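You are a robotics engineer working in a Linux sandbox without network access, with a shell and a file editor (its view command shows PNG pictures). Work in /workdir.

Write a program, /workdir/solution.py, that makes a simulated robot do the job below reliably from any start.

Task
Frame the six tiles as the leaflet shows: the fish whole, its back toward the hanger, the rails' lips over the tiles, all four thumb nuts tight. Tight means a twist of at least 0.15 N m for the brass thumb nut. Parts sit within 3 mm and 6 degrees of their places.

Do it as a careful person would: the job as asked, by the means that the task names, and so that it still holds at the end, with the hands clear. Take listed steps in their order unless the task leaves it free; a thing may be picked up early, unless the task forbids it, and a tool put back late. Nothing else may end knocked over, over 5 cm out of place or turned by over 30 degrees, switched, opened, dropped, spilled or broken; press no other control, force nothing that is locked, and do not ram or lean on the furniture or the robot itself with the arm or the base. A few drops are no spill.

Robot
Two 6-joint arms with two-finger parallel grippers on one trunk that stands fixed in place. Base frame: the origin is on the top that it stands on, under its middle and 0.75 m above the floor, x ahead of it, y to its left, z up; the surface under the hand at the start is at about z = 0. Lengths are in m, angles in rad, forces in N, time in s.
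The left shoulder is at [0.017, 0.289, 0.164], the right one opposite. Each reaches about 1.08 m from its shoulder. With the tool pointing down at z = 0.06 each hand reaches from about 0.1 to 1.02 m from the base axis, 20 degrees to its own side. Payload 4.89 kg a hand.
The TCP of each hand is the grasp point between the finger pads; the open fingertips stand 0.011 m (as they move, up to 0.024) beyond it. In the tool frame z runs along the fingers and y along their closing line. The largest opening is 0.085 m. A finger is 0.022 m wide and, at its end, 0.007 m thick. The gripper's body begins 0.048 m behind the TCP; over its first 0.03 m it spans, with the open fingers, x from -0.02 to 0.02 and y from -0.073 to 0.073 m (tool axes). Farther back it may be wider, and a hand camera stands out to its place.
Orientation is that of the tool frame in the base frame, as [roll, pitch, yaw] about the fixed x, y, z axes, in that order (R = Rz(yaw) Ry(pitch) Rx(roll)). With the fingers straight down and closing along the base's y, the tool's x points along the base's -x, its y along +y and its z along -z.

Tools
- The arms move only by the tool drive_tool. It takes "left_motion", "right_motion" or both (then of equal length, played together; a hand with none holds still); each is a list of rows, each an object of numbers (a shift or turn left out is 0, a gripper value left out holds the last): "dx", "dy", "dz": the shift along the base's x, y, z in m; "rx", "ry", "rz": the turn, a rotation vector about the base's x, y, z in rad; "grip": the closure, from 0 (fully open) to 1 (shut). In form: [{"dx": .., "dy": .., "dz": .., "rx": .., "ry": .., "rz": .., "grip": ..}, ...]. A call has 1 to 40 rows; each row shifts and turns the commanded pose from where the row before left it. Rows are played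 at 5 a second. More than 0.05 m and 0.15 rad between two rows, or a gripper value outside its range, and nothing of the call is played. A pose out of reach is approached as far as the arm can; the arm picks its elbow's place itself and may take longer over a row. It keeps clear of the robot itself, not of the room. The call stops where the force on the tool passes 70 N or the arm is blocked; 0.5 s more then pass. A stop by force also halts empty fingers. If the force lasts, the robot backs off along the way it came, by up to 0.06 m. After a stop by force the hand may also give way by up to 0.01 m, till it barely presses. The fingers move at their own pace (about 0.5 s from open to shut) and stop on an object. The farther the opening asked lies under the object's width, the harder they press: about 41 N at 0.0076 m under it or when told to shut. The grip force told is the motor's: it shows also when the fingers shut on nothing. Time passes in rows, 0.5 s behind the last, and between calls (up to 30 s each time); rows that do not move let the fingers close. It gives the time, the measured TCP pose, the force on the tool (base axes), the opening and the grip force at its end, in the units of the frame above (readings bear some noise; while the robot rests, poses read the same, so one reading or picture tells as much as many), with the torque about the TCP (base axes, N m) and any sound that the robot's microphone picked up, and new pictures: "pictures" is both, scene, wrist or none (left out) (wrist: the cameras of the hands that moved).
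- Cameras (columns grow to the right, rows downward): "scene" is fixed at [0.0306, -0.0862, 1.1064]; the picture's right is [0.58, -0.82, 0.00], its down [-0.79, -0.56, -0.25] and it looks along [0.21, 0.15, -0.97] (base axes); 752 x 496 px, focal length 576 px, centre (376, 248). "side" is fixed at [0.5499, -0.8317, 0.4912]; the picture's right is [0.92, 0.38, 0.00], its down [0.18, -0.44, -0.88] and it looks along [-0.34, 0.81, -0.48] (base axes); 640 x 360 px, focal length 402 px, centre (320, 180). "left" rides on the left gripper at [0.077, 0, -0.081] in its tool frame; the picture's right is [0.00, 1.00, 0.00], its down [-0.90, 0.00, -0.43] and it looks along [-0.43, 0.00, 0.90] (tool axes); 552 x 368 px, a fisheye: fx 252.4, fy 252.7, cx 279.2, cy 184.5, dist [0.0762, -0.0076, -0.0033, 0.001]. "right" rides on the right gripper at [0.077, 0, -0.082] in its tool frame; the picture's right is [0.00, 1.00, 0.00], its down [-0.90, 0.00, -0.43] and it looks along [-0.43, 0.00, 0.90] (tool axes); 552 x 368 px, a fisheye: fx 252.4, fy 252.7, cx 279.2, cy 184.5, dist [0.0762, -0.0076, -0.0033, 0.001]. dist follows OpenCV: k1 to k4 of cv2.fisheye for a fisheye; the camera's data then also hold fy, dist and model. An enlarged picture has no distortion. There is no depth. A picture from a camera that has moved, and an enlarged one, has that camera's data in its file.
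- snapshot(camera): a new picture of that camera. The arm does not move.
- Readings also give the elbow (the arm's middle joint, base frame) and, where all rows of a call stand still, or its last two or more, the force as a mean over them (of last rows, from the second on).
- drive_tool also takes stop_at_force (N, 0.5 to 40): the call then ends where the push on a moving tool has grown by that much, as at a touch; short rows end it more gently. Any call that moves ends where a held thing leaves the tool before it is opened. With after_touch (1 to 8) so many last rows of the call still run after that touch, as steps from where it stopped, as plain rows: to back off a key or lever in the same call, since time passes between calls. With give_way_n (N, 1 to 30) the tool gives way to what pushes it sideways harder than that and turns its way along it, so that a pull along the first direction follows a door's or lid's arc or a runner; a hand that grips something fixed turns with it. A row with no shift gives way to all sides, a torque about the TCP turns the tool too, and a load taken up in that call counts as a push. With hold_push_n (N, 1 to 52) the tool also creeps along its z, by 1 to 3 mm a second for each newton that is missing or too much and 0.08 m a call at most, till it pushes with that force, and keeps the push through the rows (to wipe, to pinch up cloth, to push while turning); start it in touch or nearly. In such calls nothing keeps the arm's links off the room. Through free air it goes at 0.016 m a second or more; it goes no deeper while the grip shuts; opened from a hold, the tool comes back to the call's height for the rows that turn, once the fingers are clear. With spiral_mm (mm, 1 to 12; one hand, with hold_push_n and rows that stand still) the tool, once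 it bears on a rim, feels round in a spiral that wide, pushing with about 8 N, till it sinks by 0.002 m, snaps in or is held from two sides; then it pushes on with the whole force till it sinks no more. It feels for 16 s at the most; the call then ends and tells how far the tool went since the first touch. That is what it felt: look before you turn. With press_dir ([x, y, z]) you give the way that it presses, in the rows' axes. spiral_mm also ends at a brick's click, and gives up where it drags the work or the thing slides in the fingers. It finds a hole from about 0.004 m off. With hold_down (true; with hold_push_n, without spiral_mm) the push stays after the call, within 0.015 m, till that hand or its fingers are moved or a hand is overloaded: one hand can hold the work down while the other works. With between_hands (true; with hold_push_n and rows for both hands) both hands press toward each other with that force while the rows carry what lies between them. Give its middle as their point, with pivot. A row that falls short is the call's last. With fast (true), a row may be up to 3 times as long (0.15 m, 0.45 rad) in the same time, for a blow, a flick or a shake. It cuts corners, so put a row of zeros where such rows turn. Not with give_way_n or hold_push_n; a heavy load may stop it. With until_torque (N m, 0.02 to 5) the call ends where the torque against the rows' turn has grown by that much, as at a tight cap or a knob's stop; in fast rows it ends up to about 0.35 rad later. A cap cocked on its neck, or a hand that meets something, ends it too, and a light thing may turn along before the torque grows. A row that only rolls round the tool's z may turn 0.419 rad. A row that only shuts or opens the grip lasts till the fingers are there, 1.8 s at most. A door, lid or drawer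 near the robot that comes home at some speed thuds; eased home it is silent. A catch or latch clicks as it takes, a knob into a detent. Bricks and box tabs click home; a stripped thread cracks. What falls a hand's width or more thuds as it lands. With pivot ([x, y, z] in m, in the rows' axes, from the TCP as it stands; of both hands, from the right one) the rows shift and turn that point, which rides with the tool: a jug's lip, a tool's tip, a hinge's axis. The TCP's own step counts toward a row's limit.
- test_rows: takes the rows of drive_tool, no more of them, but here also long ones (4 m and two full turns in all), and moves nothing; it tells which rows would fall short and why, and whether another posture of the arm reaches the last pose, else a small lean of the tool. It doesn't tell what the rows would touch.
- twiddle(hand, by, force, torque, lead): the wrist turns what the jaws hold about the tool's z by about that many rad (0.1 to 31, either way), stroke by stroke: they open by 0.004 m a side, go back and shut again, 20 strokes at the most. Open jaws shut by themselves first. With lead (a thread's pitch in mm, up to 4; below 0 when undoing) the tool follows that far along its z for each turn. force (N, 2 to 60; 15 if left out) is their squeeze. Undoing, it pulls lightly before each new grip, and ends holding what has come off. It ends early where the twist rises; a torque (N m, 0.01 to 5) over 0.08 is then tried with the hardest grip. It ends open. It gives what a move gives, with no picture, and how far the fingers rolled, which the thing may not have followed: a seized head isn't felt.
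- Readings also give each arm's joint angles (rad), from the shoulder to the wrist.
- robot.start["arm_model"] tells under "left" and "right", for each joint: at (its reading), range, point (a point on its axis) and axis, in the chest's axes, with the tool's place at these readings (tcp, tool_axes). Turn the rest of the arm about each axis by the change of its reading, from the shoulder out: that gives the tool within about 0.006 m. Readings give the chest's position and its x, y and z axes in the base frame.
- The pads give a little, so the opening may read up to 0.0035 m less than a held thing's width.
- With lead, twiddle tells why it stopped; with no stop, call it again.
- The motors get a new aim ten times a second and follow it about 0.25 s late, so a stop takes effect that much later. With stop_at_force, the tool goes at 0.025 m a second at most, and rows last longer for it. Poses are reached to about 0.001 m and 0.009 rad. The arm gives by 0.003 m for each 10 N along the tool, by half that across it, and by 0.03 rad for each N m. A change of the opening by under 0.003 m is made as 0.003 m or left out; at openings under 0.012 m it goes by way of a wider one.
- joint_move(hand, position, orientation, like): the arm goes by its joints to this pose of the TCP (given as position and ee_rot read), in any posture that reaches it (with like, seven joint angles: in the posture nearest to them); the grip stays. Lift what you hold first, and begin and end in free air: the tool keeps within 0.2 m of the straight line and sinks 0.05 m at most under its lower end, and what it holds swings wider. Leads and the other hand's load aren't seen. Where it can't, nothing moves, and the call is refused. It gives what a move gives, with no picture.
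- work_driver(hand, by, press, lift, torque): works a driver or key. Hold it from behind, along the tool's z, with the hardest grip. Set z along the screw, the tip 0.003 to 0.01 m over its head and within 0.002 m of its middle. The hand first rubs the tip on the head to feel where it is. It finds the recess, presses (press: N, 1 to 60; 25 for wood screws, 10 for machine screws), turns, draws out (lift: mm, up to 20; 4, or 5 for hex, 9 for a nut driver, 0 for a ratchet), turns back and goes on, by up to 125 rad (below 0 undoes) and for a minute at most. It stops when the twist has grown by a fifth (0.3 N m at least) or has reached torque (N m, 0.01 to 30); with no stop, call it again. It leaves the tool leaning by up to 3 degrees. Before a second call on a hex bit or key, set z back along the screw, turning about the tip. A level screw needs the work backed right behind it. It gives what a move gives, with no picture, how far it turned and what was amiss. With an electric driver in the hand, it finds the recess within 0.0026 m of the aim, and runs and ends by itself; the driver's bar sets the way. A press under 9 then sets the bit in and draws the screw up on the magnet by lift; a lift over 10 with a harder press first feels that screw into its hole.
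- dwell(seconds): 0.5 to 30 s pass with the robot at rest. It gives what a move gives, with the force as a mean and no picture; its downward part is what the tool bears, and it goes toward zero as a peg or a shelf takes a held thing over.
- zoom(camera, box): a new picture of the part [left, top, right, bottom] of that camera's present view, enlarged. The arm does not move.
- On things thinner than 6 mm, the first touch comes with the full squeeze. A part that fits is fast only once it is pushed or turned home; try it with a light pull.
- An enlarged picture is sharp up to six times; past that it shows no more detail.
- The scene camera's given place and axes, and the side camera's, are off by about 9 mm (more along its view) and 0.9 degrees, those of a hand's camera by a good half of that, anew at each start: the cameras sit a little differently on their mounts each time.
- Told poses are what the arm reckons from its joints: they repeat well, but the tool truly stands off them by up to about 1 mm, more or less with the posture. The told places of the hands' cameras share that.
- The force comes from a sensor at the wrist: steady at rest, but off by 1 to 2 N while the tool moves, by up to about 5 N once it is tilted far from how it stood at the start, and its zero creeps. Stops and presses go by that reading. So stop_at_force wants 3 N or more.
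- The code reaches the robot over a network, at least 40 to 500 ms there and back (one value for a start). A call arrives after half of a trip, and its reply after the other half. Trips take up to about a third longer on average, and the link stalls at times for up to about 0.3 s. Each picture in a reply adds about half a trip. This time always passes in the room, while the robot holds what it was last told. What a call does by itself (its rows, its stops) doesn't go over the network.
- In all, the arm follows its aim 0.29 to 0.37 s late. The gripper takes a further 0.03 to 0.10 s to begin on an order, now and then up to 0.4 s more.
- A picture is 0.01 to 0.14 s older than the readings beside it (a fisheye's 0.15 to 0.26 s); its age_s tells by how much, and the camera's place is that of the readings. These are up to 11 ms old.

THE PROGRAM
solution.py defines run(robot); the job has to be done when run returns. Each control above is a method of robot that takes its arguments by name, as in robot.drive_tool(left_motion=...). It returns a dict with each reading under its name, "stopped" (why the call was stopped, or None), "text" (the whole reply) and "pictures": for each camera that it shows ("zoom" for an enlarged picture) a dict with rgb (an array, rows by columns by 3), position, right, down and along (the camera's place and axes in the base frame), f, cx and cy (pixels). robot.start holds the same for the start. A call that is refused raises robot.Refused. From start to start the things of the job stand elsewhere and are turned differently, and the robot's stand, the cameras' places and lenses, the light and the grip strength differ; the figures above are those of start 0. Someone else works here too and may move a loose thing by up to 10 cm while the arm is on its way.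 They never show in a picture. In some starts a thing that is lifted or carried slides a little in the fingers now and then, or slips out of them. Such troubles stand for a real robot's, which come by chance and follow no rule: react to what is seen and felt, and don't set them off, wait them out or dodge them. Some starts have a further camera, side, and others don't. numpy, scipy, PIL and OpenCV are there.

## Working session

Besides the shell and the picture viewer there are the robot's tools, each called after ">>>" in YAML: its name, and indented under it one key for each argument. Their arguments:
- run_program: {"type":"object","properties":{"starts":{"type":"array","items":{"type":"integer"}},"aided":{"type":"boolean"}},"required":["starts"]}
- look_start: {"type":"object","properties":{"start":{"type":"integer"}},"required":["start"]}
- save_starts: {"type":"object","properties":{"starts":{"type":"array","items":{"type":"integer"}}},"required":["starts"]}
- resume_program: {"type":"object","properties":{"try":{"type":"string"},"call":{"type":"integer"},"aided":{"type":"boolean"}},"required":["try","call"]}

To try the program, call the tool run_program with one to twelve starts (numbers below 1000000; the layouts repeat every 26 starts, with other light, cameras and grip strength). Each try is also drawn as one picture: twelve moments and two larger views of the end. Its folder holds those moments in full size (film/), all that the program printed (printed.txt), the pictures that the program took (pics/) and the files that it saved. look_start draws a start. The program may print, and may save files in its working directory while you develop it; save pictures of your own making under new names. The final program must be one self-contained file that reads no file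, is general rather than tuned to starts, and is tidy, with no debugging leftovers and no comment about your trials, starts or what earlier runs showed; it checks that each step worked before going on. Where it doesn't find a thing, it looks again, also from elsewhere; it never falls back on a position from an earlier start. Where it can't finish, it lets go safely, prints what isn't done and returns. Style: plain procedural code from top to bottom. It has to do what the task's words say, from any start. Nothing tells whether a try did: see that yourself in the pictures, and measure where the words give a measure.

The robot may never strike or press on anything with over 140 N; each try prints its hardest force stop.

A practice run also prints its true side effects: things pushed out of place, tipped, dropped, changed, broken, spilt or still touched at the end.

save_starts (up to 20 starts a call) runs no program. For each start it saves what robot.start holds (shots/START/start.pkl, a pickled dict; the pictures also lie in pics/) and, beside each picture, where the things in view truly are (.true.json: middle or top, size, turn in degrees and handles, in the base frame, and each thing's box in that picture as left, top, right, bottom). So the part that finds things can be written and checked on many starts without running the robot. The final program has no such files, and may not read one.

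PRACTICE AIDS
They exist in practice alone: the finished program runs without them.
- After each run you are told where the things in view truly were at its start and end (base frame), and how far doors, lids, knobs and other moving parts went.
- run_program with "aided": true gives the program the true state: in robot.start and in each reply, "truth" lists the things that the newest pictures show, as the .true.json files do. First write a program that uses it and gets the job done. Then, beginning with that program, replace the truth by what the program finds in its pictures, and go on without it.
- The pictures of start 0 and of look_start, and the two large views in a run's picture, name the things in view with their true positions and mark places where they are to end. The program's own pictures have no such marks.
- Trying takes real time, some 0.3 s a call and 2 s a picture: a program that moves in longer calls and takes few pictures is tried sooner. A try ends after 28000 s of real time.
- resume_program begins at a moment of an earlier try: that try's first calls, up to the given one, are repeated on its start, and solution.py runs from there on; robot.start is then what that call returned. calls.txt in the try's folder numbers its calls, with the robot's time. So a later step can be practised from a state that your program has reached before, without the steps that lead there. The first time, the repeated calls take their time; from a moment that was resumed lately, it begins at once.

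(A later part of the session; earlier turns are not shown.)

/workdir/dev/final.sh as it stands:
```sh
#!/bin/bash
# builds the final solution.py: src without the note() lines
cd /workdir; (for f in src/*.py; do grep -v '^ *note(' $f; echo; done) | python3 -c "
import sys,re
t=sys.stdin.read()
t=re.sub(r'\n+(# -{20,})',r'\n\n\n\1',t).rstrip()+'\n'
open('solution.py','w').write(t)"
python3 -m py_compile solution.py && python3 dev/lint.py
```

```bash
cd /workdir; grep -E "rubbed|rail at \[|slot|plan|load|nudge" runs/047_start100/log.txt | awk '$1>150 && $1<760' | cut -c1-150
```

```text
 159 load [1.5, 0.7, -1.5, 0.0, 0.8, 0.3] 0.932 [0.932, 0.93, 0.767, 0.404, 0.834]
 162 load [1.3, 0.6, -1.2, 0.0, 0.9, 0.2] 0.904 [0.904, 0.903, 0.701, 0.573, 0.786]
 171 slot pink tile [-0.1, 0.9, -0.1, -0.6, -0.6, -0.2] 0.873
 171 plan blue tile left [0.406, 0.206, 0.026, 0.747, -0.0, 0.0] [0.359, -0.045, 0.04, -1.392, -0.0, 0.0] 1 0
 189 load [-0.2, 0.5, -1.3, 0.1, 0.8, -0.0] 0.971 [0.953, 0.971, 0.853, 0.598, 0.759]
 194 load [-0.2, 0.4, -1.0, 0.0, 1.8, -0.0] 0.835 [0.835, 0.835, 0.83, 0.738, 0.795]
 203 slot blue tile [0.3, -0.5, -0.8, 0.1, 0.2, 0.0] 0.839
 203 plan yellow tile right [0.26, 0.271, 0.026, -0.013, -0.0, 0.0] [0.377, -0.148, 0.04, 1.75, -0.0, 0.0] 1 0
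 236 load [1.0, -0.5, -2.0, -0.1, 0.6, 0.2] 0.969 [0.969, 0.968, 0.846, 0.43, 0.868]
 241 load [0.8, -0.6, -1.7, -0.1, 0.9, 0.1] 0.948 [0.948, 0.948, 0.871, 0.479, 0.871]
 249 slot yellow tile [0.7, -1.2, -1.7, -0.2, -0.1, 0.0] 0.719
 249 plan purple tile right [0.122, 0.165, 0.026, 2.878, -0.0, 0.0] [0.315, -0.107, 0.04, 0.173, -0.0, 0.0] 1 0
 270 load [0.6, -0.5, -2.1, -0.1, 0.4, 0.1] 0.9 [0.873, 0.873, 0.602, 0.9, 0.763]
 275 load [0.4, -0.7, -1.6, -0.1, 0.9, -0.1] 0.915 [0.801, 0.915, 0.815, 0.547, 0.531]
 283 slot purple tile [-0.0, -0.6, -0.9, 0.5, 0.0, -0.1] 0.887
 283 plan detour left [0.119, 0.021, 0.025, -3.225, -0.524, 0.0] [0.145, 0.06, 0.025, -3.225, -0.524, 0.0] 1 None
 339 plan green tile left [0.15, 0.076, 0.026, -1.547, -0.0, 0.0] [0.304, -0.047, 0.04, 0.176, -0.0, 0.0] 1 0
 356 load [0.4, 0.4, -0.5, -0.0, 2.0, 0.1] 0.947 [0.947, 0.947, 0.9, 0.356, 0.761]
 359 load [0.7, 0.5, -0.9, 0.0, 1.9, 0.1] 0.933 [0.933, 0.933, 0.833, 0.687, 0.742]
 369 slot green tile [-9.0, 0.3, -0.7, 0.6, -0.2, 0.0] 0.87
 375 nudge [-1.0, 0.0] 9.07 0.546
 379 slot green tile [0.7, 0.0, -0.2, 0.5, -0.1, -0.1] 0.812
 379 plan orange tile left [0.204, -0.025, 0.026, 0.093, -0.0, 0.0] [0.316, -0.159, 0.04, 1.747, -0.0, 0.0] 1 0
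 398 load [0.5, 0.3, -0.1, -0.0, 2.6, 0.0] 1 [1.0, 0.814, 0.847, 0.404, 0.847]
 401 load [-0.2, 0.5, -0.1, 0.1, -0.6, -0.2] 0.93 [0.93, 0.93, 0.784, 0.371, 0.839]
 410 slot orange tile [-1.0, -7.9, -0.4, 0.2, -0.7, 0.2] 0.846
 417 nudge [0.0, -1.0] 8.04 0.922
 422 slot orange tile [-1.1, 0.7, -0.4, 0.3, -0.9, 0.0] 0.888
 422 plan short rail at the head left [0.191, -0.238, 0.033, 1.175, -0.0, 0.0] [0.326, -0.018, 0.047, 0.179, -0.0, 0.0] 1 0
 441 load [-0.4, 0.6, 0.7, 0.1, 0.3, 0.2] 0.876 [0.876, 0.876, 0.703, 0.606, 0.391]
 446 rail at [-0.082, -0.131, 9.339, -2.079, 2.0, -1.593] [-0.3, -0.5, -0.3] [0.06, -0.06, 0.03]
 449 rail at [0.518, 0.669, 0.739, 1.921, 2.0, -6.593] [-1.2, -2.5, 5.7] [-0.05, 0.06, 0.12]
 452 slot short rail at the head [-0.5, 0.2, -0.2, 0.2, -0.3, 0.1] 0.738
 452 plan detour right [0.293, -0.483, 0.029, -3.078, -0.262, 0.0] [0.233, -0.299, 0.029, -2.292, -0.262, 0.0] 1 None
 477 plan short rail at the tail left [0.232, -0.301, 0.033, 0.852, -0.0, 0.0] [0.356, -0.184, 0.047, -2.968, -0.0, 0.0] 1 0
 503 load [-0.8, 0.6, -0.1, -0.0, 0.3, 0.0] 0.912 [0.903, 0.912, 0.753, 0.724, 0.64]
 509 rail at [0.565, -0.928, 10.135, 5.531, 4.0, 2.593] [0.3, -0.1, 0.7] [-0.06, 0.02, -0.01]
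 511 rail at [0.565, -1.528, 9.835, 5.531, 4.0, 2.593] [-0.2, 0.1, 0.1] [-0.03, -0.06, 0.01]
 518 rubbed [0.565, -1.828, 9.335, 4.531, 7.0, 3.593] [-1.1, 0.1, 8.8] [0.09, 0.01, 0.0]
 520 load [-0.7, 0.6, -0.1, -0.1, 0.4, 0.0] 0.768 [0.721, 0.768, 0.698, 0.648, 0.515]
 524 rail at [-0.042, 0.005, 22.138, -5.374, 4.0, 3.593] [0.2, 0.2, 0.4] [-0.07, 0.01, 0.0]
 530 rubbed [0.258, -0.795, 9.538, -1.374, 10.0, -0.407] [-1.6, 0.6, 6.0] [0.08, -0.13, 0.05]
 533 rail at [0.958, -1.995, 8.438, -1.374, 4.0, 0.593] [0.5, -0.6, 1.0] [0.13, 0.04, 0.01]
 539 rubbed [0.558, -2.495, 7.938, -1.374, 7.0, -0.593] [-1.5, -0.5, 10.5] [0.16, -0.03, 0.03]
 541 load [-0.7, 0.1, 1.4, 0.0, 0.7, 0.1] 0.772 [0.772, 0.772, 0.647, 0.618, 0.452]
 544 rail at [0.654, -0.361, 22.862, 0.364, 5.0, -0.593] [0.6, -0.5, -0.1] [-0.04, 0.04, 0.04]
 550 rubbed [0.654, -0.561, 9.462, -0.636, 5.0, -0.593] [-1.0, 0.2, 6.2] [-0.01, 0.0, 0.0]
 553 rail at [1.154, -1.461, 8.562, -0.636, 3.0, -0.593] [-0.5, -0.4, -0.3] [0.05, -0.08, 0.02]
 559 rubbed [0.954, -2.061, 6.762, -0.636, 7.0, 1.593] [-1.1, -0.2, 8.3] [0.03, -0.03, 0.04]
 561 load [-0.5, 0.5, 1.8, -0.0, 0.7, 1.1] 0.663 [0.429, 0.663, 0.356, 0.304, 0.446]
 565 rail at [-0.042, -0.34, 23.815, 0.91, 4.0, -0.407] [0.5, 0.0, 0.3] [0.01, 0.05, 0.0]
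 571 rubbed [0.358, -1.84, 18.915, 0.91, 0.0, 6.593] [1.2, -1.4, 5.0] [-0.11, 0.09, -0.01]
 573 load [-0.8, 0.5, 0.4, -0.1, -0.8, 0.9] 0.708 [0.708, 0.697, 0.441, 0.47, 0.378]
 576 rail at [0.191, -0.382, 24.347, -0.481, 2.0, 0.407] [1.2, -1.6, -1.0] [-0.13, 0.11, -0.13]
 582 rubbed [0.591, 0.018, 8.947, 4.519, 9.0, -0.407] [-1.1, 0.1, 2.9] [-0.03, -0.21, 0.04]
 585 rail at [0.191, -0.982, 3.047, 8.519, 7.0, -1.593] [-0.3, 0.0, 0.7] [-0.07, 0.06, 0.01]
 588 slot short rail at the tail [-0.4, -2.1, 1.3, 0.3, -0.3, 1.2] 0.348
 591 slot short rail at the tail [-0.2, -0.2, 1.8, 2.5, 0.3, 0.1] 0.578
 594 plan long rail at the back left [0.383, 0.098, 0.033, -2.676, -0.0, 0.0] [0.4, -0.089, 0.047, -1.397, -0.0, 0.0] 1 0
 609 load [0.1, 0.7, -1.3, 0.1, 1.2, -0.1] 0.848 [0.848, 0.846, 0.781, 0.578, 0.782]
 613 rail at [0.29, 0.224, 14.509, -5.794, -5.0, -3.593] [1.2, -0.4, -0.4] [0.07, 0.07, -0.04]
 619 rubbed [0.29, -0.276, 9.809, -5.794, -2.0, -5.593] [0.1, 0.1, 5.7] [0.14, 0.04, -0.02]
 621 rail at [1.69, -0.076, 7.409, -3.794, -2.0, -5.593] [0.2, 0.0, 0.6] [-0.03, 0.02, 0.0]
 627 rubbed [0.99, 0.024, 4.209, -2.794, -5.0, -3.593] [-1.7, 1.4, 9.6] [-0.04, -0.02, 0.02]
 630 load [-1.1, 0.7, -0.2, 0.1, -1.8, -0.0] 0.824 [0.824, 0.824, 0.741, 0.746, 0.572]
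 634 rail at [0.216, -0.6, 17.944, -2.718, 0.0, -0.593] [0.5, -1.4, -1.7] [-0.09, -0.01, 0.0]
 640 rubbed [0.216, -0.3, 5.544, 4.282, 0.0, 1.593] [2.1, -0.4, 4.7] [-0.04, -0.03, 0.18]
 642 rail at [0.816, 0.1, 5.644, -1.718, 0.0, -0.407] [0.7, 0.1, 1.1] [-0.12, 0.05, 0.01]
 648 rubbed [0.916, -0.2, 5.344, -2.718, 3.0, -0.407] [-1.0, 0.9, 9.4] [0.11, 0.08, 0.05]
 650 load [-1.2, 0.7, -0.2, 0.1, -2.2, 0.0] 0.92 [0.92, 0.92, 0.757, 0.72, 0.661]
 654 rail at [-0.801, -0.166, 16.774, -1.59, -1.761, -2.445] [0.4, -0.4, -0.6] [0.07, 0.05, 0.0]
 660 rubbed [-0.401, 0.234, 6.974, -3.59, -3.761, -2.445] [-0.6, 1.1, 5.0] [-0.11, -0.08, -0.08]
 662 rail at [0.099, 0.334, 7.074, 0.41, -3.761, -2.445] [-0.9, 0.1, 1.6] [-0.05, -0.11, 0.02]
 668 rubbed [0.899, 0.334, 2.874, -0.59, 6.239, -0.445] [-0.2, 1.8, 9.6] [0.29, 0.15, 0.02]
 672 slot long rail at the back [0.5, 0.2, 1.1, 0.0, -0.1, -0.6] 0.732
 672 plan long rail at the belly right [0.401, -0.316, 0.033, -0.076, -0.0, 0.0] [0.283, -0.109, 0.047, -1.39, -0.0, 0.0] 1 0
 700 load [0.8, -0.5, -0.1, -0.1, 0.7, 0.0] 0.844 [0.826, 0.844, 0.728, 0.724, 0.738]
 705 rail at [-0.001, 0.033, 14.221, -0.786, 3.0, -0.593] [0.3, 0.9, -1.4] [0.1, -0.06, 0.08]
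 711 rubbed [0.199, -0.467, 4.821, -2.786, -0.0, -0.407] [1.0, 0.8, 0.0] [-0.05, 0.08, 0.05]
 713 rail at [-0.301, -0.467, 0.221, -0.786, 2.0, 0.593] [0.7, 0.1, 0.5] [-0.02, 0.01, 0.1]
 716 slot long rail at the belly [0.3, -0.7, 1.0, 0.1, 0.8, -0.1] 0.869
 716 plan thumb nut 3 right [0.149, -0.129, 0.029, -0.0, -0.0, 0.0] [0.297, -0.197, 0.058, 0.007, -0.0, 0.0] 1 2.44
 735 load [0.1, -0.7, -0.3, -0.0, 0.9, 0.0] 0.888 [0.888, 0.887, 0.791, 0.71, 0.863]
```

```bash
cd /workdir; dev/final.sh; wc solution.py; cp solution.py tmp/final_v2.py; grep -nE "#" solution.py | grep -v "^.*# ------" | cut -c1-150; echo; grep -niE "note|debug|truth|pickle|open\(|start [0-9]|trial|earlier|TODO|imwrite|savez|time\.sleep|print\(" solution.py | cut -c1-150
```

```text
unused globals ['run'] dups set()
fit_pose unused {'view'}
long [] lines 2424
  2424  15718 119175 solution.py
59:# For each kind: the grip's offset across the part, the width gripped, the fingertips' height and the hand's turns.
92:# The leaflet's picture, in mm from its middle with the tiles pushed together, and its colours.
110:# For each kind: how well its outline has to match, and how like it the thing has to look.
115:# Where the left hand stands to look over its half of the bench, as x, y and yaw; the right hand mirrors it.
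127:# For each kind: the shift, height, tilt and turn within which a part that has fallen counts as lying in a slot.
190:# A shape has its origin under its middle. Lines, ribs and rings are its edges, boxes and posts hide what lies
191:# behind them, and its bulk is what the fingers keep off.
697:# Many poses are tried at once, given as arrays of rotation matrices and of the part's middles.
835:# A hand's frame has z up the fingers, y along the closing line and the camera on its -x side.
836:# A spot is (x, y, z, yaw, lean, roll): the TCP, and the hand's turns about its z (as the wrist is wound), y and x.
997:# Arms, pole and loads are stood in for by balls: rows of (x, y, z, radius). A load is a shape and its pose in the hand.
1365:# A part is a dict of its kind, colour and pose, the distance from which it was seen, and whether it is sure
1366:# to lie the right way up.
1482:# A slot is a dict of name, kind, colour and pose, the last in the board's frame. It is filled once its part lies there,
1483:# at some offset; done once that is trued up or tight; and idle if a nut was turned on it without taking the thread.

771:    """The poses in turn, but for those that put all of the points within spacing of where an earlier one does."""
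774:        if all(np.linalg.norm(moved(pose, points) - earlier, axis=1).max() > spacing for earlier in taken):
1368:def footprint(kind, pose, margin=0.0):
1394:            if score < least_score or from_things(footprint(kind, pose, -6 * MM), taken) < 0:
1427:                         and from_things(footprint(part["kind"], part["pose"], -6 * MM), solids([known])) > 0] + [same]
1640:        balls = footprint(part["kind"], pose, 0.03)
1751:    """Notes where a part was last. After a mishap it may lie any way up, and may have shifted the tiles."""
1765:    """Looks closely at a rough pose of a part's middle. If a part that the step wants lies there, takes note of it."""
1925:    """Lays the held part on the bench at the first of these spots that the hand gets to, and notes how it lies."""
2048:    balls = np.vstack([POLE] + [footprint(part["kind"], part["pose"]) for part in cell["parts"]])
2420:        print("The robot refused a call:", refusal)
2424:    print("Not done: " + ", ".join(undone) if undone else "The frame is finished.")
```

>>> run_program:
  starts: [108,109,110,111,112,113,114,115,116,117,118,119]

```text
start 108: the program ran to its end; ended at 1297 s after 674 calls; force stops 0; side effects: none; picture: runs/048_start108/film.png
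truly, at the start (base frame, m): picture backboard middle [0.266, 0.02, 0.019], turned -90.0 degrees; blue picture tile middle [0.019, 0.213, 0.005], turned 136.0 degrees; pink picture tile middle [0.089, 0.054, 0.005], turned -165.0 degrees; yellow picture tile middle [0.329, 0.255, 0.005], turned 156.0 degrees; green picture tile middle [0.249, 0.434, 0.005], turned 44.0 degrees; purple picture tile middle [0.19, 0.269, 0.005], turned 58.0 degrees; orange picture tile middle [0.464, 0.299, 0.005], turned -150.0 degrees; short frame rail middle [-0.015, -0.192, 0.008], turned -64.0 degrees; long frame rail middle [0.291, 0.161, 0.008], turned 177.0 degrees; short frame rail middle [0.119, -0.129, 0.008], turned 0.0 degrees; long frame rail middle [0.413, -0.045, 0.008], turned 108.0 degrees; brass thumb nut middle [0.133, -0.03, 0.007], turned 109.0 degrees; brass thumb nut middle [0.196, -0.384, 0.007], turned -162.0 degrees; brass thumb nut middle [0.27, -0.352, 0.007], turned -158.0 degrees; brass thumb nut middle [0.311, -0.245, 0.007], turned 63.0 degrees; tile picture leaflet middle [0.576, -0.002, 0.133], turned -89.0 degrees
truly, at the end (base frame, m): picture backboard middle [0.265, 0.017, 0.019], turned -89.0 degrees; blue picture tile middle [0.279, 0.068, 0.019], turned -89.0 degrees; pink picture tile middle [0.28, 0.017, 0.019], turned -89.0 degrees; yellow picture tile middle [0.28, -0.035, 0.019], turned -89.0 degrees; green picture tile middle [0.228, 0.067, 0.019], turned -89.0 degrees; purple picture tile middle [0.228, 0.016, 0.019], turned -89.0 degrees; orange picture tile middle [0.23, -0.035, 0.019], turned -89.0 degrees; short frame rail middle [0.252, 0.102, 0.022], turned -179.0 degrees; long frame rail middle [0.194, 0.015, 0.021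], turned -89.0 degrees; short frame rail middle [0.255, -0.069, 0.022], turned 1.0 degrees; long frame rail middle [0.314, 0.017, 0.021], turned 91.0 degrees; brass thumb nut middle [0.194, -0.072, 0.036], turned 58.0 degrees; brass thumb nut middle [0.191, 0.103, 0.036], turned -131.0 degrees; brass thumb nut middle [0.314, 0.105, 0.036], turned 176.0 degrees; brass thumb nut middle [0.317, -0.069, 0.036], turned 36.0 degrees; plaster mould leaflet middle [0.359, -0.87, 0.133], turned -90.0 degrees
The frame is finished.

start 109: the program ran to its end; ended at 1236 s after 680 calls; force stops 0; side effects: none; picture: runs/048_start109/film.png
truly, at the start (base frame, m): picture backboard middle [0.294, -0.039, 0.019], turned -83.0 degrees; blue picture tile middle [0.445, 0.044, 0.005], turned 171.0 degrees; pink picture tile middle [0.179, 0.125, 0.005], turned -108.0 degrees; yellow picture tile middle [0.094, 0.174, 0.005], turned 36.0 degrees; green picture tile middle [0.381, 0.298, 0.005], turned -49.0 degrees; purple picture tile middle [0.221, 0.256, 0.005], turned -100.0 degrees; orange picture tile middle [0.222, 0.342, 0.005], turned 52.0 degrees; short frame rail middle [0.336, -0.209, 0.008], turned -1.0 degrees; long frame rail middle [0.463, 0.317, 0.008], turned -90.0 degrees; short frame rail middle [0.172, -0.233, 0.008], turned -171.0 degrees; long frame rail middle [0.408, -0.397, 0.008], turned 163.0 degrees; brass thumb nut middle [0.146, -0.086, 0.007], turned 96.0 degrees; brass thumb nut middle [0.191, -0.376, 0.007], turned -119.0 degrees; brass thumb nut middle [0.079, -0.023, 0.007], turned 130.0 degrees; brass thumb nut middle [0.425, -0.305, 0.007], turned 32.0 degrees; unfired bud vase middle [0.58, -0.51, 0.038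], turned -90.0 degrees
truly, at the end (base frame, m): picture backboard middle [0.294, -0.035, 0.019], turned -82.0 degrees; blue picture tile middle [0.302, 0.017, 0.019], turned -82.0 degrees; pink picture tile middle [0.308, -0.033, 0.019], turned -82.0 degrees; yellow picture tile middle [0.314, -0.083, 0.019], turned -82.0 degrees; green picture tile middle [0.251, 0.01, 0.019], turned -82.0 degrees; purple picture tile middle [0.257, -0.04, 0.019], turned -82.0 degrees; orange picture tile middle [0.264, -0.09, 0.019], turned -82.0 degrees; short frame rail middle [0.295, -0.122, 0.022], turned 7.0 degrees; long frame rail middle [0.223, -0.044, 0.021], turned -82.0 degrees; short frame rail middle [0.271, 0.049, 0.022], turned -172.0 degrees; long frame rail middle [0.343, -0.028, 0.021], turned 98.0 degrees; brass thumb nut middle [0.233, -0.131, 0.036], turned 73.0 degrees; brass thumb nut middle [0.21, 0.042, 0.036], turned -97.0 degrees; brass thumb nut middle [0.333, 0.058, 0.036], turned 131.0 degrees; brass thumb nut middle [0.355, -0.115, 0.036], turned -12.0 degrees; steel spindle middle [0.233, 0.639, 0.041], turned 90.0 degrees
The frame is finished.

start 110: the program ran to its end; ended at 1515 s after 672 calls; force stops 0; side effects: none; picture: runs/048_start110/film.png
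truly, at the start (base frame, m): picture backboard middle [0.315, 0.028, 0.019], turned -96.0 degrees; blue picture tile middle [0.202, 0.2, 0.005], turned -31.0 degrees; pink picture tile middle [0.119, 0.008, 0.005], turned -133.0 degrees; yellow picture tile middle [0.278, 0.287, 0.005], turned -11.0 degrees; green picture tile middle [0.332, 0.391, 0.005], turned -47.0 degrees; purple picture tile middle [0.424, -0.144, 0.005], turned 151.0 degrees; orange picture tile middle [0.135, -0.113, 0.005], turned 57.0 degrees; short frame rail middle [0.263, -0.464, 0.008], turned -83.0 degrees; long frame rail middle [0.47, 0.263, 0.008], turned 18.0 degrees; short frame rail middle [0.204, -0.294, 0.008], turned -9.0 degrees; long frame rail middle [0.443, -0.43, 0.008], turned -97.0 degrees; brass thumb nut middle [0.317, -0.483, 0.007], turned -7.0 degrees; brass thumb nut middle [0.543, -0.29, 0.007], turned -90.0 degrees; brass thumb nut middle [0.375, -0.337, 0.007], turned 131.0 degrees; brass thumb nut middle [0.166, -0.215, 0.007], turned -123.0 degrees; tile picture leaflet middle [0.614, -0.017, 0.133], turned -91.0 degrees
truly, at the end (base frame, m): picture backboard middle [0.315, 0.03, 0.019], turned -96.0 degrees; blue picture tile middle [0.337, 0.08, 0.019], turned -96.0 degrees; pink picture tile middle [0.33, 0.028, 0.019], turned -96.0 degrees; yellow picture tile middle [0.325, -0.022, 0.019], turned -95.0 degrees; green picture tile middle [0.285, 0.084, 0.019], turned -96.0 degrees; purple picture tile middle [0.28, 0.034, 0.019], turned -96.0 degrees; orange picture tile middle [0.274, -0.017, 0.019], turned -96.0 degrees; short frame rail middle [0.314, 0.116, 0.022], turned 174.0 degrees; long frame rail middle [0.365, 0.026, 0.021], turned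 84.0 degrees; short frame rail middle [0.296, -0.054, 0.022], turned -6.0 degrees; long frame rail middle [0.246, 0.037, 0.021], turned -96.0 degrees; brass thumb nut middle [0.357, -0.062, 0.036], turned -26.0 degrees; brass thumb nut middle [0.252, 0.125, 0.036], turned -107.0 degrees; brass thumb nut middle [0.375, 0.112, 0.036], turned 117.0 degrees; brass thumb nut middle [0.234, -0.049, 0.036], turned -152.0 degrees; steel spindle middle [0.233, 0.639, 0.041], turned 90.0 degrees
The frame is finished.

start 111: the program ran to its end; ended at 1394 s after 727 calls; force stops 0; side effects: none; picture: runs/048_start111/film.png
truly, at the start (base frame, m): picture backboard middle [0.189, -0.015, 0.019], turned -149.0 degrees; blue picture tile middle [0.397, 0.032, 0.005], turned -95.0 degrees; pink picture tile middle [0.118, 0.156, 0.005], turned 11.0 degrees; yellow picture tile middle [0.288, 0.26, 0.005], turned -137.0 degrees; green picture tile middle [0.126, 0.257, 0.005], turned 178.0 degrees; purple picture tile middle [0.348, 0.364, 0.005], turned 80.0 degrees; orange picture tile middle [0.049, 0.284, 0.005], turned 75.0 degrees; short frame rail middle [0.442, -0.427, 0.008], turned 99.0 degrees; long frame rail middle [0.357, 0.186, 0.008], turned -91.0 degrees; short frame rail middle [0.221, -0.373, 0.008], turned 14.0 degrees; long frame rail middle [0.383, -0.224, 0.008], turned 93.0 degrees; brass thumb nut middle [-0.01, -0.248, 0.007], turned 62.0 degrees; brass thumb nut middle [0.094, -0.188, 0.007], turned 22.0 degrees; brass thumb nut middle [0.237, -0.218, 0.007], turned -31.0 degrees; brass thumb nut middle [0.138, -0.276, 0.007], turned 119.0 degrees; tile picture leaflet middle [0.556, -0.03, 0.133], turned -93.0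 degrees
truly, at the end (base frame, m): picture backboard middle [0.235, -0.016, 0.019], turned -149.0 degrees; blue picture tile middle [0.287, -0.003, 0.019], turned -149.0 degrees; pink picture tile middle [0.242, -0.029, 0.019], turned -149.0 degrees; yellow picture tile middle [0.198, -0.055, 0.019], turned -150.0 degrees; green picture tile middle [0.26, 0.041, 0.019], turned -150.0 degrees; purple picture tile middle [0.216, 0.016, 0.019], turned -150.0 degrees; orange picture tile middle [0.172, -0.01, 0.019], turned -149.0 degrees; short frame rail middle [0.303, 0.037, 0.022], turned 121.0 degrees; long frame rail middle [0.199, 0.045, 0.021], turned -149.0 degrees; short frame rail middle [0.156, -0.05, 0.022], turned -60.0 degrees; long frame rail middle [0.259, -0.059, 0.021], turned 31.0 degrees; brass thumb nut middle [0.123, 0.002, 0.036], turned -3.0 degrees; brass thumb nut middle [0.335, -0.015, 0.036], turned 17.0 degrees; brass thumb nut middle [0.185, -0.104, 0.036], turned -2.0 degrees; brass thumb nut middle [0.273, 0.091, 0.036], turned 107.0 degrees; small turntable leaflet middle [0.378, 0.86, 0.133], turned -90.0 degrees
The frame is finished.

start 112: the program ran to its end; ended at 1184 s after 670 calls; force stops 0; side effects: none; picture: runs/048_start112/film.png
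truly, at the start (base frame, m): picture backboard middle [0.197, -0.162, 0.019], turned -145.0 degrees; blue picture tile middle [0.432, 0.23, 0.005], turned -6.0 degrees; pink picture tile middle [0.205, 0.043, 0.005], turned 97.0 degrees; yellow picture tile middle [0.142, 0.263, 0.005], turned -113.0 degrees; green picture tile middle [0.301, 0.3, 0.005], turned 82.0 degrees; purple picture tile middle [0.365, 0.032, 0.005], turned -20.0 degrees; orange picture tile middle [0.281, 0.043, 0.005], turned -143.0 degrees; short frame rail middle [0.485, -0.226, 0.008], turned -82.0 degrees; long frame rail middle [0.456, 0.001, 0.008], turned 85.0 degrees; short frame rail middle [0.33, -0.424, 0.008], turned 4.0 degrees; long frame rail middle [0.433, -0.28, 0.008], turned 90.0 degrees; brass thumb nut middle [0.506, -0.472, 0.007], turned -18.0 degrees; brass thumb nut middle [0.226, -0.39, 0.007], turned -106.0 degrees; brass thumb nut middle [0.366, -0.141, 0.007], turned -66.0 degrees; brass thumb nut middle [0.364, -0.265, 0.007], turned 106.0 degrees; tile picture leaflet middle [0.625, -0.134, 0.133], turned -90.0 degrees
truly, at the end (base frame, m): picture backboard middle [0.198, -0.162, 0.019], turned -145.0 degrees; blue picture tile middle [0.249, -0.145, 0.019], turned -146.0 degrees; pink picture tile middle [0.206, -0.175, 0.019], turned -146.0 degrees; yellow picture tile middle [0.163, -0.203, 0.019], turned -145.0 degrees; green picture tile middle [0.219, -0.104, 0.019], turned -145.0 degrees; purple picture tile middle [0.177, -0.131, 0.019], turned -146.0 degrees; orange picture tile middle [0.134, -0.161, 0.019], turned -146.0 degrees; short frame rail middle [0.121, -0.201, 0.022], turned -55.0 degrees; long frame rail middle [0.226, -0.202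, 0.021], turned 35.0 degrees; short frame rail middle [0.262, -0.104, 0.022], turned 125.0 degrees; long frame rail middle [0.158, -0.104, 0.021], turned -145.0 degrees; brass thumb nut middle [0.085, -0.152, 0.036], turned -38.0 degrees; brass thumb nut middle [0.155, -0.253, 0.036], turned -169.0 degrees; brass thumb nut middle [0.298, -0.155, 0.036], turned -113.0 degrees; brass thumb nut middle [0.228, -0.053, 0.036], turned 77.0 degrees; small turntable leaflet middle [0.428, 0.76, 0.133], turned -90.0 degrees
The frame is finished.

start 113: the program ran to its end; ended at 1322 s after 747 calls; force stops 0; side effects: none; picture: runs/048_start113/film.png
truly, at the start (base frame, m): picture backboard middle [0.348, -0.038, 0.019], turned -84.0 degrees; blue picture tile middle [0.57, 0.226, 0.005], turned -94.0 degrees; pink picture tile middle [0.193, 0.326, 0.005], turned 135.0 degrees; yellow picture tile middle [0.249, 0.12, 0.005], turned 98.0 degrees; green picture tile middle [0.403, 0.212, 0.005], turned -67.0 degrees; purple picture tile middle [0.21, 0.205, 0.005], turned -95.0 degrees; orange picture tile middle [0.361, 0.128, 0.005], turned 16.0 degrees; short frame rail middle [0.144, -0.241, 0.008], turned 21.0 degrees; long frame rail middle [0.137, 0.052, 0.008], turned -115.0 degrees; short frame rail middle [0.234, -0.39, 0.008], turned -171.0 degrees; long frame rail middle [0.359, -0.183, 0.008], turned -2.0 degrees; brass thumb nut middle [0.466, -0.303, 0.007], turned -35.0 degrees; brass thumb nut middle [0.268, -0.45, 0.007], turned 133.0 degrees; brass thumb nut middle [0.388, -0.396, 0.007], turned 137.0 degrees; brass thumb nut middle [0.312, -0.314, 0.007], turned -39.0 degrees; tile picture leaflet middle [0.631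, -0.029, 0.133], turned -91.0 degrees
truly, at the end (base frame, m): picture backboard middle [0.346, -0.04, 0.019], turned -84.0 degrees; blue picture tile middle [0.354, 0.011, 0.019], turned -84.0 degrees; pink picture tile middle [0.36, -0.039, 0.019], turned -84.0 degrees; yellow picture tile middle [0.365, -0.09, 0.019], turned -84.0 degrees; green picture tile middle [0.304, 0.006, 0.019], turned -84.0 degrees; purple picture tile middle [0.309, -0.044, 0.019], turned -84.0 degrees; orange picture tile middle [0.314, -0.096, 0.019], turned -85.0 degrees; short frame rail middle [0.344, -0.127, 0.022], turned 6.0 degrees; long frame rail middle [0.394, -0.036, 0.021], turned 96.0 degrees; short frame rail middle [0.326, 0.043, 0.022], turned -174.0 degrees; long frame rail middle [0.275, -0.048, 0.021], turned -84.0 degrees; brass thumb nut middle [0.387, 0.052, 0.036], turned -53.0 degrees; brass thumb nut middle [0.264, 0.039, 0.036], turned 151.0 degrees; brass thumb nut middle [0.405, -0.121, 0.036], turned 115.0 degrees; brass thumb nut middle [0.283, -0.135, 0.036], turned -85.0 degrees; red mould hoop middle [0.215, -0.74, 0.007], turned -92.0 degrees
The frame is finished.

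start 114: the program ran to its end; ended at 1363 s after 653 calls; force stops 0; side effects: none; picture: runs/048_start114/film.png
truly, at the start (base frame, m): picture backboard middle [0.259, -0.028, 0.019], turned -151.0 degrees; blue picture tile middle [0.41, 0.21, 0.005], turned -174.0 degrees; pink picture tile middle [0.431, 0.329, 0.005], turned 142.0 degrees; yellow picture tile middle [0.333, 0.228, 0.005], turned -8.0 degrees; green picture tile middle [0.172, 0.348, 0.005], turned -173.0 degrees; purple picture tile middle [0.338, 0.152, 0.005], turned -97.0 degrees; orange picture tile middle [0.266, 0.164, 0.005], turned -93.0 degrees; short frame rail middle [0.284, -0.249, 0.008], turned -2.0 degrees; long frame rail middle [0.46, 0.035, 0.008], turned -97.0 degrees; short frame rail middle [0.38, -0.376, 0.008], turned -85.0 degrees; long frame rail middle [0.433, -0.18, 0.008], turned 90.0 degrees; brass thumb nut middle [0.324, -0.185, 0.007], turned -109.0 degrees; brass thumb nut middle [0.206, -0.322, 0.007], turned 111.0 degrees; brass thumb nut middle [0.326, -0.358, 0.007], turned 3.0 degrees; brass thumb nut middle [0.253, -0.183, 0.007], turned -109.0 degrees; tile picture leaflet middle [0.622, -0.045, 0.133], turned -90.0 degrees
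truly, at the end (base frame, m): picture backboard middle [0.256, -0.028, 0.019], turned -152.0 degrees; blue picture tile middle [0.308, -0.017, 0.019], turned -153.0 degrees; pink picture tile middle [0.263, -0.04, 0.019], turned -152.0 degrees; yellow picture tile middle [0.218, -0.064, 0.019], turned -152.0 degrees; green picture tile middle [0.284, 0.029, 0.019], turned -152.0 degrees; purple picture tile middle [0.238, 0.006, 0.019], turned -152.0 degrees; orange picture tile middle [0.193, -0.019, 0.019], turned -151.0 degrees; short frame rail middle [0.176, -0.058, 0.022], turned -62.0 degrees; long frame rail middle [0.223, 0.035, 0.021], turned -152.0 degrees; short frame rail middle [0.326, 0.023, 0.022], turned 118.0 degrees; long frame rail middle [0.279, -0.071, 0.021], turned 28.0 degrees; brass thumb nut middle [0.357, -0.031, 0.036], turned -118.0 degrees; brass thumb nut middle [0.145, -0.005, 0.036], turned 61.0 degrees; brass thumb nut middle [0.299, 0.077, 0.036], turned -31.0 degrees; brass thumb nut middle [0.203, -0.114, 0.036], turned -144.0 degrees; steel spindle middle [0.233, 0.639, 0.041], turned 90.0 degrees
The frame is finished.

start 115: the program ran to its end; ended at 1402 s after 658 calls; force stops 0; side effects: none; picture: runs/048_start115/film.png
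truly, at the start (base frame, m): picture backboard middle [0.335, 0.01, 0.019], turned -91.0 degrees; blue picture tile middle [0.205, 0.384, 0.005], turned -152.0 degrees; pink picture tile middle [0.542, 0.31, 0.005], turned 0.0 degrees; yellow picture tile middle [0.102, 0.091, 0.005], turned 32.0 degrees; green picture tile middle [0.359, 0.315, 0.005], turned 66.0 degrees; purple picture tile middle [0.183, 0.06, 0.005], turned 97.0 degrees; orange picture tile middle [0.135, 0.232, 0.005], turned -40.0 degrees; short frame rail middle [0.346, -0.207, 0.008], turned -76.0 degrees; long frame rail middle [0.294, 0.203, 0.008], turned -8.0 degrees; short frame rail middle [0.158, -0.13, 0.008], turned 74.0 degrees; long frame rail middle [0.357, -0.336, 0.008], turned -2.0 degrees; brass thumb nut middle [0.268, -0.477, 0.007], turned -127.0 degrees; brass thumb nut middle [0.425, -0.155, 0.007], turned -124.0 degrees; brass thumb nut middle [0.553, -0.285, 0.007], turned 99.0 degrees; brass thumb nut middle [0.069, -0.31, 0.007], turned -82.0 degrees; tile picture leaflet middle [0.629, 0.033, 0.133], turned -90.0 degrees
truly, at the end (base frame, m): picture backboard middle [0.334, 0.009, 0.019], turned -92.0 degrees; blue picture tile middle [0.35, 0.059, 0.019], turned -91.0 degrees; pink picture tile middle [0.348, 0.008, 0.019], turned -92.0 degrees; yellow picture tile middle [0.346, -0.042, 0.019], turned -91.0 degrees; green picture tile middle [0.299, 0.061, 0.019], turned -92.0 degrees; purple picture tile middle [0.298, 0.01, 0.019], turned -91.0 degrees; orange picture tile middle [0.296, -0.041, 0.019], turned -91.0 degrees; short frame rail middle [0.32, -0.076, 0.022], turned -2.0 degrees; long frame rail middle [0.263, 0.011, 0.021], turned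 -92.0 degrees; short frame rail middle [0.324, 0.095, 0.022], turned 179.0 degrees; long frame rail middle [0.383, 0.008, 0.021], turned 88.0 degrees; brass thumb nut middle [0.263, 0.098, 0.036], turned -136.0 degrees; brass thumb nut middle [0.382, -0.079, 0.036], turned -157.0 degrees; brass thumb nut middle [0.259, -0.076, 0.036], turned 65.0 degrees; brass thumb nut middle [0.387, 0.095, 0.036], turned -90.0 degrees; steel spindle middle [0.233, 0.639, 0.041], turned 90.0 degrees
The frame is finished.

start 116: the program ran to its end; ended at 1244 s after 692 calls; force stops 0; side effects: none; picture: runs/048_start116/film.png
truly, at the start (base frame, m): picture backboard middle [0.275, -0.056, 0.019], turned -91.0 degrees; blue picture tile middle [0.208, 0.326, 0.005], turned 159.0 degrees; pink picture tile middle [0.12, 0.019, 0.005], turned -43.0 degrees; yellow picture tile middle [0.404, 0.007, 0.005], turned 96.0 degrees; green picture tile middle [0.053, 0.245, 0.005], turned -20.0 degrees; purple picture tile middle [0.244, 0.136, 0.005], turned 5.0 degrees; orange picture tile middle [0.302, 0.351, 0.005], turned -125.0 degrees; short frame rail middle [0.318, -0.402, 0.008], turned 90.0 degrees; long frame rail middle [0.367, 0.184, 0.008], turned 129.0 degrees; short frame rail middle [0.403, -0.194, 0.008], turned 87.0 degrees; long frame rail middle [0.456, -0.334, 0.008], turned -168.0 degrees; brass thumb nut middle [0.207, -0.241, 0.007], turned -73.0 degrees; brass thumb nut middle [0.076, -0.071, 0.007], turned 118.0 degrees; brass thumb nut middle [0.146, -0.047, 0.007], turned -132.0 degrees; brass thumb nut middle [0.169, -0.324, 0.007], turned -48.0 degrees; tile picture leaflet middle [0.569, -0.03, 0.133], turned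 -90.0 degrees
truly, at the end (base frame, m): picture backboard middle [0.272, -0.053, 0.019], turned -91.0 degrees; blue picture tile middle [0.288, -0.002, 0.019], turned -92.0 degrees; pink picture tile middle [0.287, -0.053, 0.019], turned -92.0 degrees; yellow picture tile middle [0.286, -0.105, 0.019], turned -91.0 degrees; green picture tile middle [0.236, -0.001, 0.019], turned -90.0 degrees; purple picture tile middle [0.236, -0.053, 0.019], turned -91.0 degrees; orange picture tile middle [0.235, -0.103, 0.019], turned -91.0 degrees; short frame rail middle [0.262, 0.032, 0.022], turned 179.0 degrees; long frame rail middle [0.321, -0.054, 0.021], turned 89.0 degrees; short frame rail middle [0.26, -0.139, 0.022], turned -1.0 degrees; long frame rail middle [0.201, -0.053, 0.021], turned -91.0 degrees; brass thumb nut middle [0.321, -0.141, 0.036], turned -104.0 degrees; brass thumb nut middle [0.324, 0.033, 0.036], turned -140.0 degrees; brass thumb nut middle [0.198, -0.14, 0.036], turned -165.0 degrees; brass thumb nut middle [0.2, 0.035, 0.036], turned -58.0 degrees; small turntable leaflet middle [0.379, 0.86, 0.133], turned -90.0 degrees
The frame is finished.

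start 117: the program ran to its end; ended at 1144 s after 658 calls; force stops 0; side effects: none; picture: runs/048_start117/film.png
truly, at the start (base frame, m): picture backboard middle [0.316, 0.02, 0.019], turned -90.0 degrees; blue picture tile middle [0.319, 0.228, 0.005], turned -111.0 degrees; pink picture tile middle [0.206, 0.375, 0.005], turned -151.0 degrees; yellow picture tile middle [0.099, -0.026, 0.005], turned 79.0 degrees; green picture tile middle [0.435, 0.358, 0.005], turned -148.0 degrees; purple picture tile middle [0.332, 0.345, 0.005], turned 4.0 degrees; orange picture tile middle [0.141, 0.135, 0.005], turned -150.0 degrees; short frame rail middle [0.303, -0.171, 0.008], turned 33.0 degrees; long frame rail middle [0.484, 0.11, 0.008], turned -91.0 degrees; short frame rail middle [0.158, -0.144, 0.008], turned 83.0 degrees; long frame rail middle [0.455, -0.311, 0.008], turned 87.0 degrees; brass thumb nut middle [0.397, -0.303, 0.007], turned -136.0 degrees; brass thumb nut middle [0.335, -0.382, 0.007], turned 133.0 degrees; brass thumb nut middle [0.405, -0.179, 0.007], turned -158.0 degrees; brass thumb nut middle [0.171, -0.291, 0.007], turned 123.0 degrees; unfired bud vase middle [0.58, -0.46, 0.038], turned -90.0 degrees
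truly, at the end (base frame, m): picture backboard middle [0.314, 0.021, 0.019], turned -91.0 degrees; blue picture tile middle [0.329, 0.071, 0.019], turned -91.0 degrees; pink picture tile middle [0.328, 0.02, 0.019], turned -91.0 degrees; yellow picture tile middle [0.327, -0.031, 0.019], turned -91.0 degrees; green picture tile middle [0.278, 0.071, 0.019], turned -91.0 degrees; purple picture tile middle [0.278, 0.02, 0.019], turned -91.0 degrees; orange picture tile middle [0.277, -0.03, 0.019], turned -91.0 degrees; short frame rail middle [0.302, -0.065, 0.022], turned -1.0 degrees; long frame rail middle [0.243, 0.021, 0.021], turned -91.0 degrees; short frame rail middle [0.304, 0.106, 0.022], turned 180.0 degrees; long frame rail middle [0.363, 0.02, 0.021], turned 89.0 degrees; brass thumb nut middle [0.24, -0.066, 0.036], turned -166.0 degrees; brass thumb nut middle [0.365, 0.107, 0.036], turned 122.0 degrees; brass thumb nut middle [0.363, -0.067, 0.036], turned 167.0 degrees; brass thumb nut middle [0.242, 0.109, 0.036], turned 116.0 degrees; plaster mould leaflet middle [0.409, -0.87, 0.133], turned -90.0 degrees
The frame is finished.

start 118: the program ran to its end; ended at 1725 s after 850 calls; force stops 0; side effects: none; picture: runs/048_start118/film.png
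truly, at the start (base frame, m): picture backboard middle [0.309, -0.028, 0.019], turned -91.0 degrees; blue picture tile middle [0.073, 0.174, 0.005], turned 156.0 degrees; pink picture tile middle [0.456, -0.092, 0.005], turned 15.0 degrees; yellow picture tile middle [0.196, 0.289, 0.005], turned 129.0 degrees; green picture tile middle [0.176, 0.15, 0.005], turned 139.0 degrees; purple picture tile middle [0.346, 0.161, 0.005], turned -58.0 degrees; orange picture tile middle [0.163, 0.048, 0.005], turned 19.0 degrees; short frame rail middle [0.202, -0.18, 0.008], turned -1.0 degrees; long frame rail middle [0.446, 0.183, 0.008], turned 89.0 degrees; short frame rail middle [0.226, -0.286, 0.008], turned -172.0 degrees; long frame rail middle [0.449, -0.259, 0.008], turned -115.0 degrees; brass thumb nut middle [0.152, -0.029, 0.007], turned 21.0 degrees; brass thumb nut middle [0.289, -0.403, 0.007], turned 76.0 degrees; brass thumb nut middle [0.216, -0.472, 0.007], turned 39.0 degrees; brass thumb nut middle [0.086, -0.051, 0.007], turned 138.0 degrees; tile picture leaflet middle [0.62, -0.034, 0.133], turned -89.0 degrees
truly, at the end (base frame, m): picture backboard middle [0.312, -0.031, 0.019], turned -91.0 degrees; blue picture tile middle [0.328, 0.02, 0.019], turned -91.0 degrees; pink picture tile middle [0.326, -0.031, 0.019], turned -91.0 degrees; yellow picture tile middle [0.326, -0.082, 0.019], turned -91.0 degrees; green picture tile middle [0.277, 0.021, 0.019], turned -91.0 degrees; purple picture tile middle [0.276, -0.03, 0.019], turned -91.0 degrees; orange picture tile middle [0.275, -0.08, 0.019], turned -91.0 degrees; short frame rail middle [0.3, -0.116, 0.022], turned -1.0 degrees; long frame rail middle [0.361, -0.031, 0.021],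 turned 89.0 degrees; short frame rail middle [0.303, 0.055, 0.022], turned 179.0 degrees; long frame rail middle [0.241, -0.029, 0.021], turned -91.0 degrees; brass thumb nut middle [0.238, -0.116, 0.036], turned 4.0 degrees; brass thumb nut middle [0.361, -0.119, 0.036], turned -14.0 degrees; brass thumb nut middle [0.364, 0.056, 0.036], turned 32.0 degrees; brass thumb nut middle [0.241, 0.058, 0.036], turned 152.0 degrees; steel spindle middle [0.233, 0.639, 0.041], turned 90.0 degrees
The frame is finished.

start 119: the program ran to its end; ended at 1246 s after 767 calls; force stops 0; side effects: none; picture: runs/048_start119/film.png
truly, at the start (base frame, m): picture backboard middle [0.3, -0.031, 0.019], turned -92.0 degrees; blue picture tile middle [0.365, 0.272, 0.005], turned 14.0 degrees; pink picture tile middle [0.114, -0.046, 0.005], turned 92.0 degrees; yellow picture tile middle [0.087, 0.073, 0.005], turned 119.0 degrees; green picture tile middle [0.348, 0.352, 0.005], turned 39.0 degrees; purple picture tile middle [0.225, 0.289, 0.005], turned -32.0 degrees; orange picture tile middle [0.258, 0.181, 0.005], turned 103.0 degrees; short frame rail middle [0.482, -0.099, 0.008], turned -96.0 degrees; long frame rail middle [0.453, 0.123, 0.008], turned -108.0 degrees; short frame rail middle [0.142, -0.19, 0.008], turned -13.0 degrees; long frame rail middle [0.383, -0.258, 0.008], turned 65.0 degrees; brass thumb nut middle [0.542, -0.292, 0.007], turned -62.0 degrees; brass thumb nut middle [0.287, -0.264, 0.007], turned 41.0 degrees; brass thumb nut middle [0.164, -0.286, 0.007], turned 12.0 degrees; brass thumb nut middle [0.174, -0.112, 0.007], turned -68.0 degrees; tile picture leaflet middle [0.628, -0.027, 0.133], turned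 -89.0 degrees
truly, at the end (base frame, m): picture backboard middle [0.3, -0.035, 0.019], turned -92.0 degrees; blue picture tile middle [0.317, 0.015, 0.019], turned -92.0 degrees; pink picture tile middle [0.316, -0.035, 0.019], turned -92.0 degrees; yellow picture tile middle [0.313, -0.086, 0.019], turned -92.0 degrees; green picture tile middle [0.266, 0.017, 0.019], turned -92.0 degrees; purple picture tile middle [0.264, -0.034, 0.019], turned -92.0 degrees; orange picture tile middle [0.262, -0.084, 0.019], turned -92.0 degrees; short frame rail middle [0.292, 0.051, 0.022], turned 178.0 degrees; long frame rail middle [0.229, -0.032, 0.021], turned -92.0 degrees; short frame rail middle [0.286, -0.12, 0.022], turned -2.0 degrees; long frame rail middle [0.349, -0.037, 0.021], turned 88.0 degrees; brass thumb nut middle [0.354, 0.051, 0.036], turned -68.0 degrees; brass thumb nut middle [0.348, -0.124, 0.036], turned 1.0 degrees; brass thumb nut middle [0.231, 0.055, 0.036], turned 2.0 degrees; brass thumb nut middle [0.225, -0.119, 0.036], turned -89.0 degrees; small turntable leaflet middle [0.429, 0.86, 0.133], turned -90.0 degrees
The frame is finished.
```

```bash
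cd /workdir; sed -n '/^def spot_board/,/^def measure_load/p' src/80_handle.py; grep -h towed runs/04[0-7]*/log.txt; grep -l towed runs/04[0-7]*/log.txt
```

```text
def spot_board(view):
    """The pose of a board that may lie anywhere in the view, and how well it matches."""
    guess = find_board(view, area_round(cell["board"], 0.25), 0.3)
    return (None, 0.0) if guess is None else match_board(view, guess)


def locate_board(hand, load=None):
    """Measures the board anew from where the hand is. Gives the view, or None if it doesn't show the board."""
    view = look(hand, board_points(0.008), load)
    pose, share = match_board(view, cell["board"])
    if share < 0.7:
        whole = look(hand, None, load)
        elsewhere, better = spot_board(whole)
        note("board doubtful", share, better)
        if better > max(share, match_board(whole, pose)[1]) + 0.05:
            view, pose, share = whole, elsewhere, better
    if share < 0.4:
        return None
    note("board moved", inv(cell["board"]) @ pose)
    cell["board"] = pose
    bare = dict(view, blockers=view["blockers"] + fitted())
    fine, fine_share = fit_pose([bare], SHAPES["board"], pose, BOARD_SPREADS, reaches=REACHES[1:])
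    view["board"] = fine if fine_share > 0.6 else pose
    note("board", view["board"], share, fine_share, (inv(pose) @ fine)[:3, 3] * 1000)
    cell["board"] = levelled(view["board"], 0)
    return view


def find_board_again():
    """Measures the board from over where it was; failing that, from over where the scene camera shows it."""
    for _ in range(2):
        if any(locate_board(hand) for hand in islice(viewpoints(cell["board"], (4, 2, 6, 0, 8)), 3)):
            return
        poses = (find_board(view, BENCH, 0.45) for view in scene_views())
        cell["board"] = next((pose for pose in poses if pose is not None), cell["board"])


def cramped():
    """Whether the board lies so that the hands have little room at a slot that is still to fill."""
    return any(all(put[0] < 0.5 for put in puts(slot)) for step in cell["steps"] for slot in vacant(step))


def towing_shift():
    """The shift that brings the board toward the bench's middle, where least lies about, and keeps it near its home."""
    way = complex(*HANDIEST_PLACE - cell["home"])
    shifts = [complex(*cell["home"] - cell["board"][:2, 3]) + way * min(1, TOW / abs(way)) * np.exp(1j * turn)
              for turn in FAN]
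    shifts = [spot_at(shift.real, shift.imag) * TOW / max(abs(shift), TOW) for shift in shifts]
    balls = np.vstack([POLE] + [footprint(part["kind"], part["pose"]) for part in cell["parts"]])
    rooms = [from_things(balls, [(pose_of(shift) @ cell["board"], SHAPES["board"])]) for shift in shifts]
    return shifts[np.argmax(np.minimum(rooms, 0.01))]


def tow_by(hand, spot, shift):
    """With the hand over a spot at a bare stud: grips the stud and draws the board along. Tells whether it did."""
    before = cell["board"]
    if locate_board(hand) is None or differ(before, cell["board"], 5 * MM, 0.05):
        return False
    close_on(hand, spot_for(cell["board"] @ inv(before) @ pose_of(spot), spot[3]), STUD_GAP)
    gripped = abs(gap_of(hand) - 5 * MM) < 3 * MM
    if gripped:
        move(hand, spot_of(hand) + shift, pace=0.005, stop_at_force=20)
        cell["board"] = pose_of(shift) @ cell["board"]
    set_gap(hand, STUD_GAP)
    move(hand, at_height(spot_of(hand), 0.15), gap=FULL_GAP)
    locate_board(hand)
    note("towed", inv(before) @ cell["board"])
    return gripped


def tow_board():
    """Draws the board to where the hands have more room, by the foremost bare stud. Tells whether it lies there."""
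    shift = towing_shift()
    if np.linalg.norm(shift) < DRIFT:
        return True
    studs = sorted(((cell["board"] @ slot["pose"])[:2, 3] for slot in vacant(cell["steps"][-1])),
                   key=lambda stud: -stud @ shift[:2])
    for stud, hand, turn in product(studs, cell["hands"], np.arctan2(shift[1], shift[0]) + np.arange(4) * np.pi / 2):
        for spot in windings(hand, pose_at(*stud, FRAME_TOP + 2 * MM + fingertip_drop(0), turn)):
            roomy = clearance(hand, [spot, spot + shift], STUD_GAP) > 0.015
            if roomy and travel(hand, aloft(spot, STUD_GAP), STUD_GAP, later=[spot]):
                return tow_by(hand, spot, shift)
    return False


# ---------------------------------------------------------------- fitting a part

def measure_load(hand, load):
 220 towed [31.2, 28.0, 0.0, 0.0, 0.0, 2.7]
 219 towed [31.4, 29.3, 0.0, 0.0, 0.0, 2.8]
 149 towed [-42.0, 1.5, 0.0, 0.0, 0.0, 0.0]
 146 towed [-34.4, 21.5, 0.0, 0.0, 0.0, 1.0]
 145 towed [-35.8, 20.1, 0.0, 0.0, 0.0, 1.3]
 829 towed [-5.1, 1.7, 0.0, 0.0, 0.0, 1.0]
 191 towed [31.0, 25.8, 0.0, 0.0, 0.0, 3.2]
 150 towed [-35.0, 11.4, 0.0, 0.0, 0.0, 3.6]
 174 towed [32.7, 26.8, 0.0, 0.0, 0.0, 3.0]
 155 towed [-42.0, -0.3, 0.0, 0.0, 0.0, 0.0]
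runs/040_start49/log.txt
runs/042_start49/log.txt
runs/042_start54/log.txt
runs/042_start59/log.txt
runs/043_start85/log.txt
runs/044_start75/log.txt
runs/044_start80/log.txt
runs/047_start101/log.txt
runs/047_start106/log.txt
```

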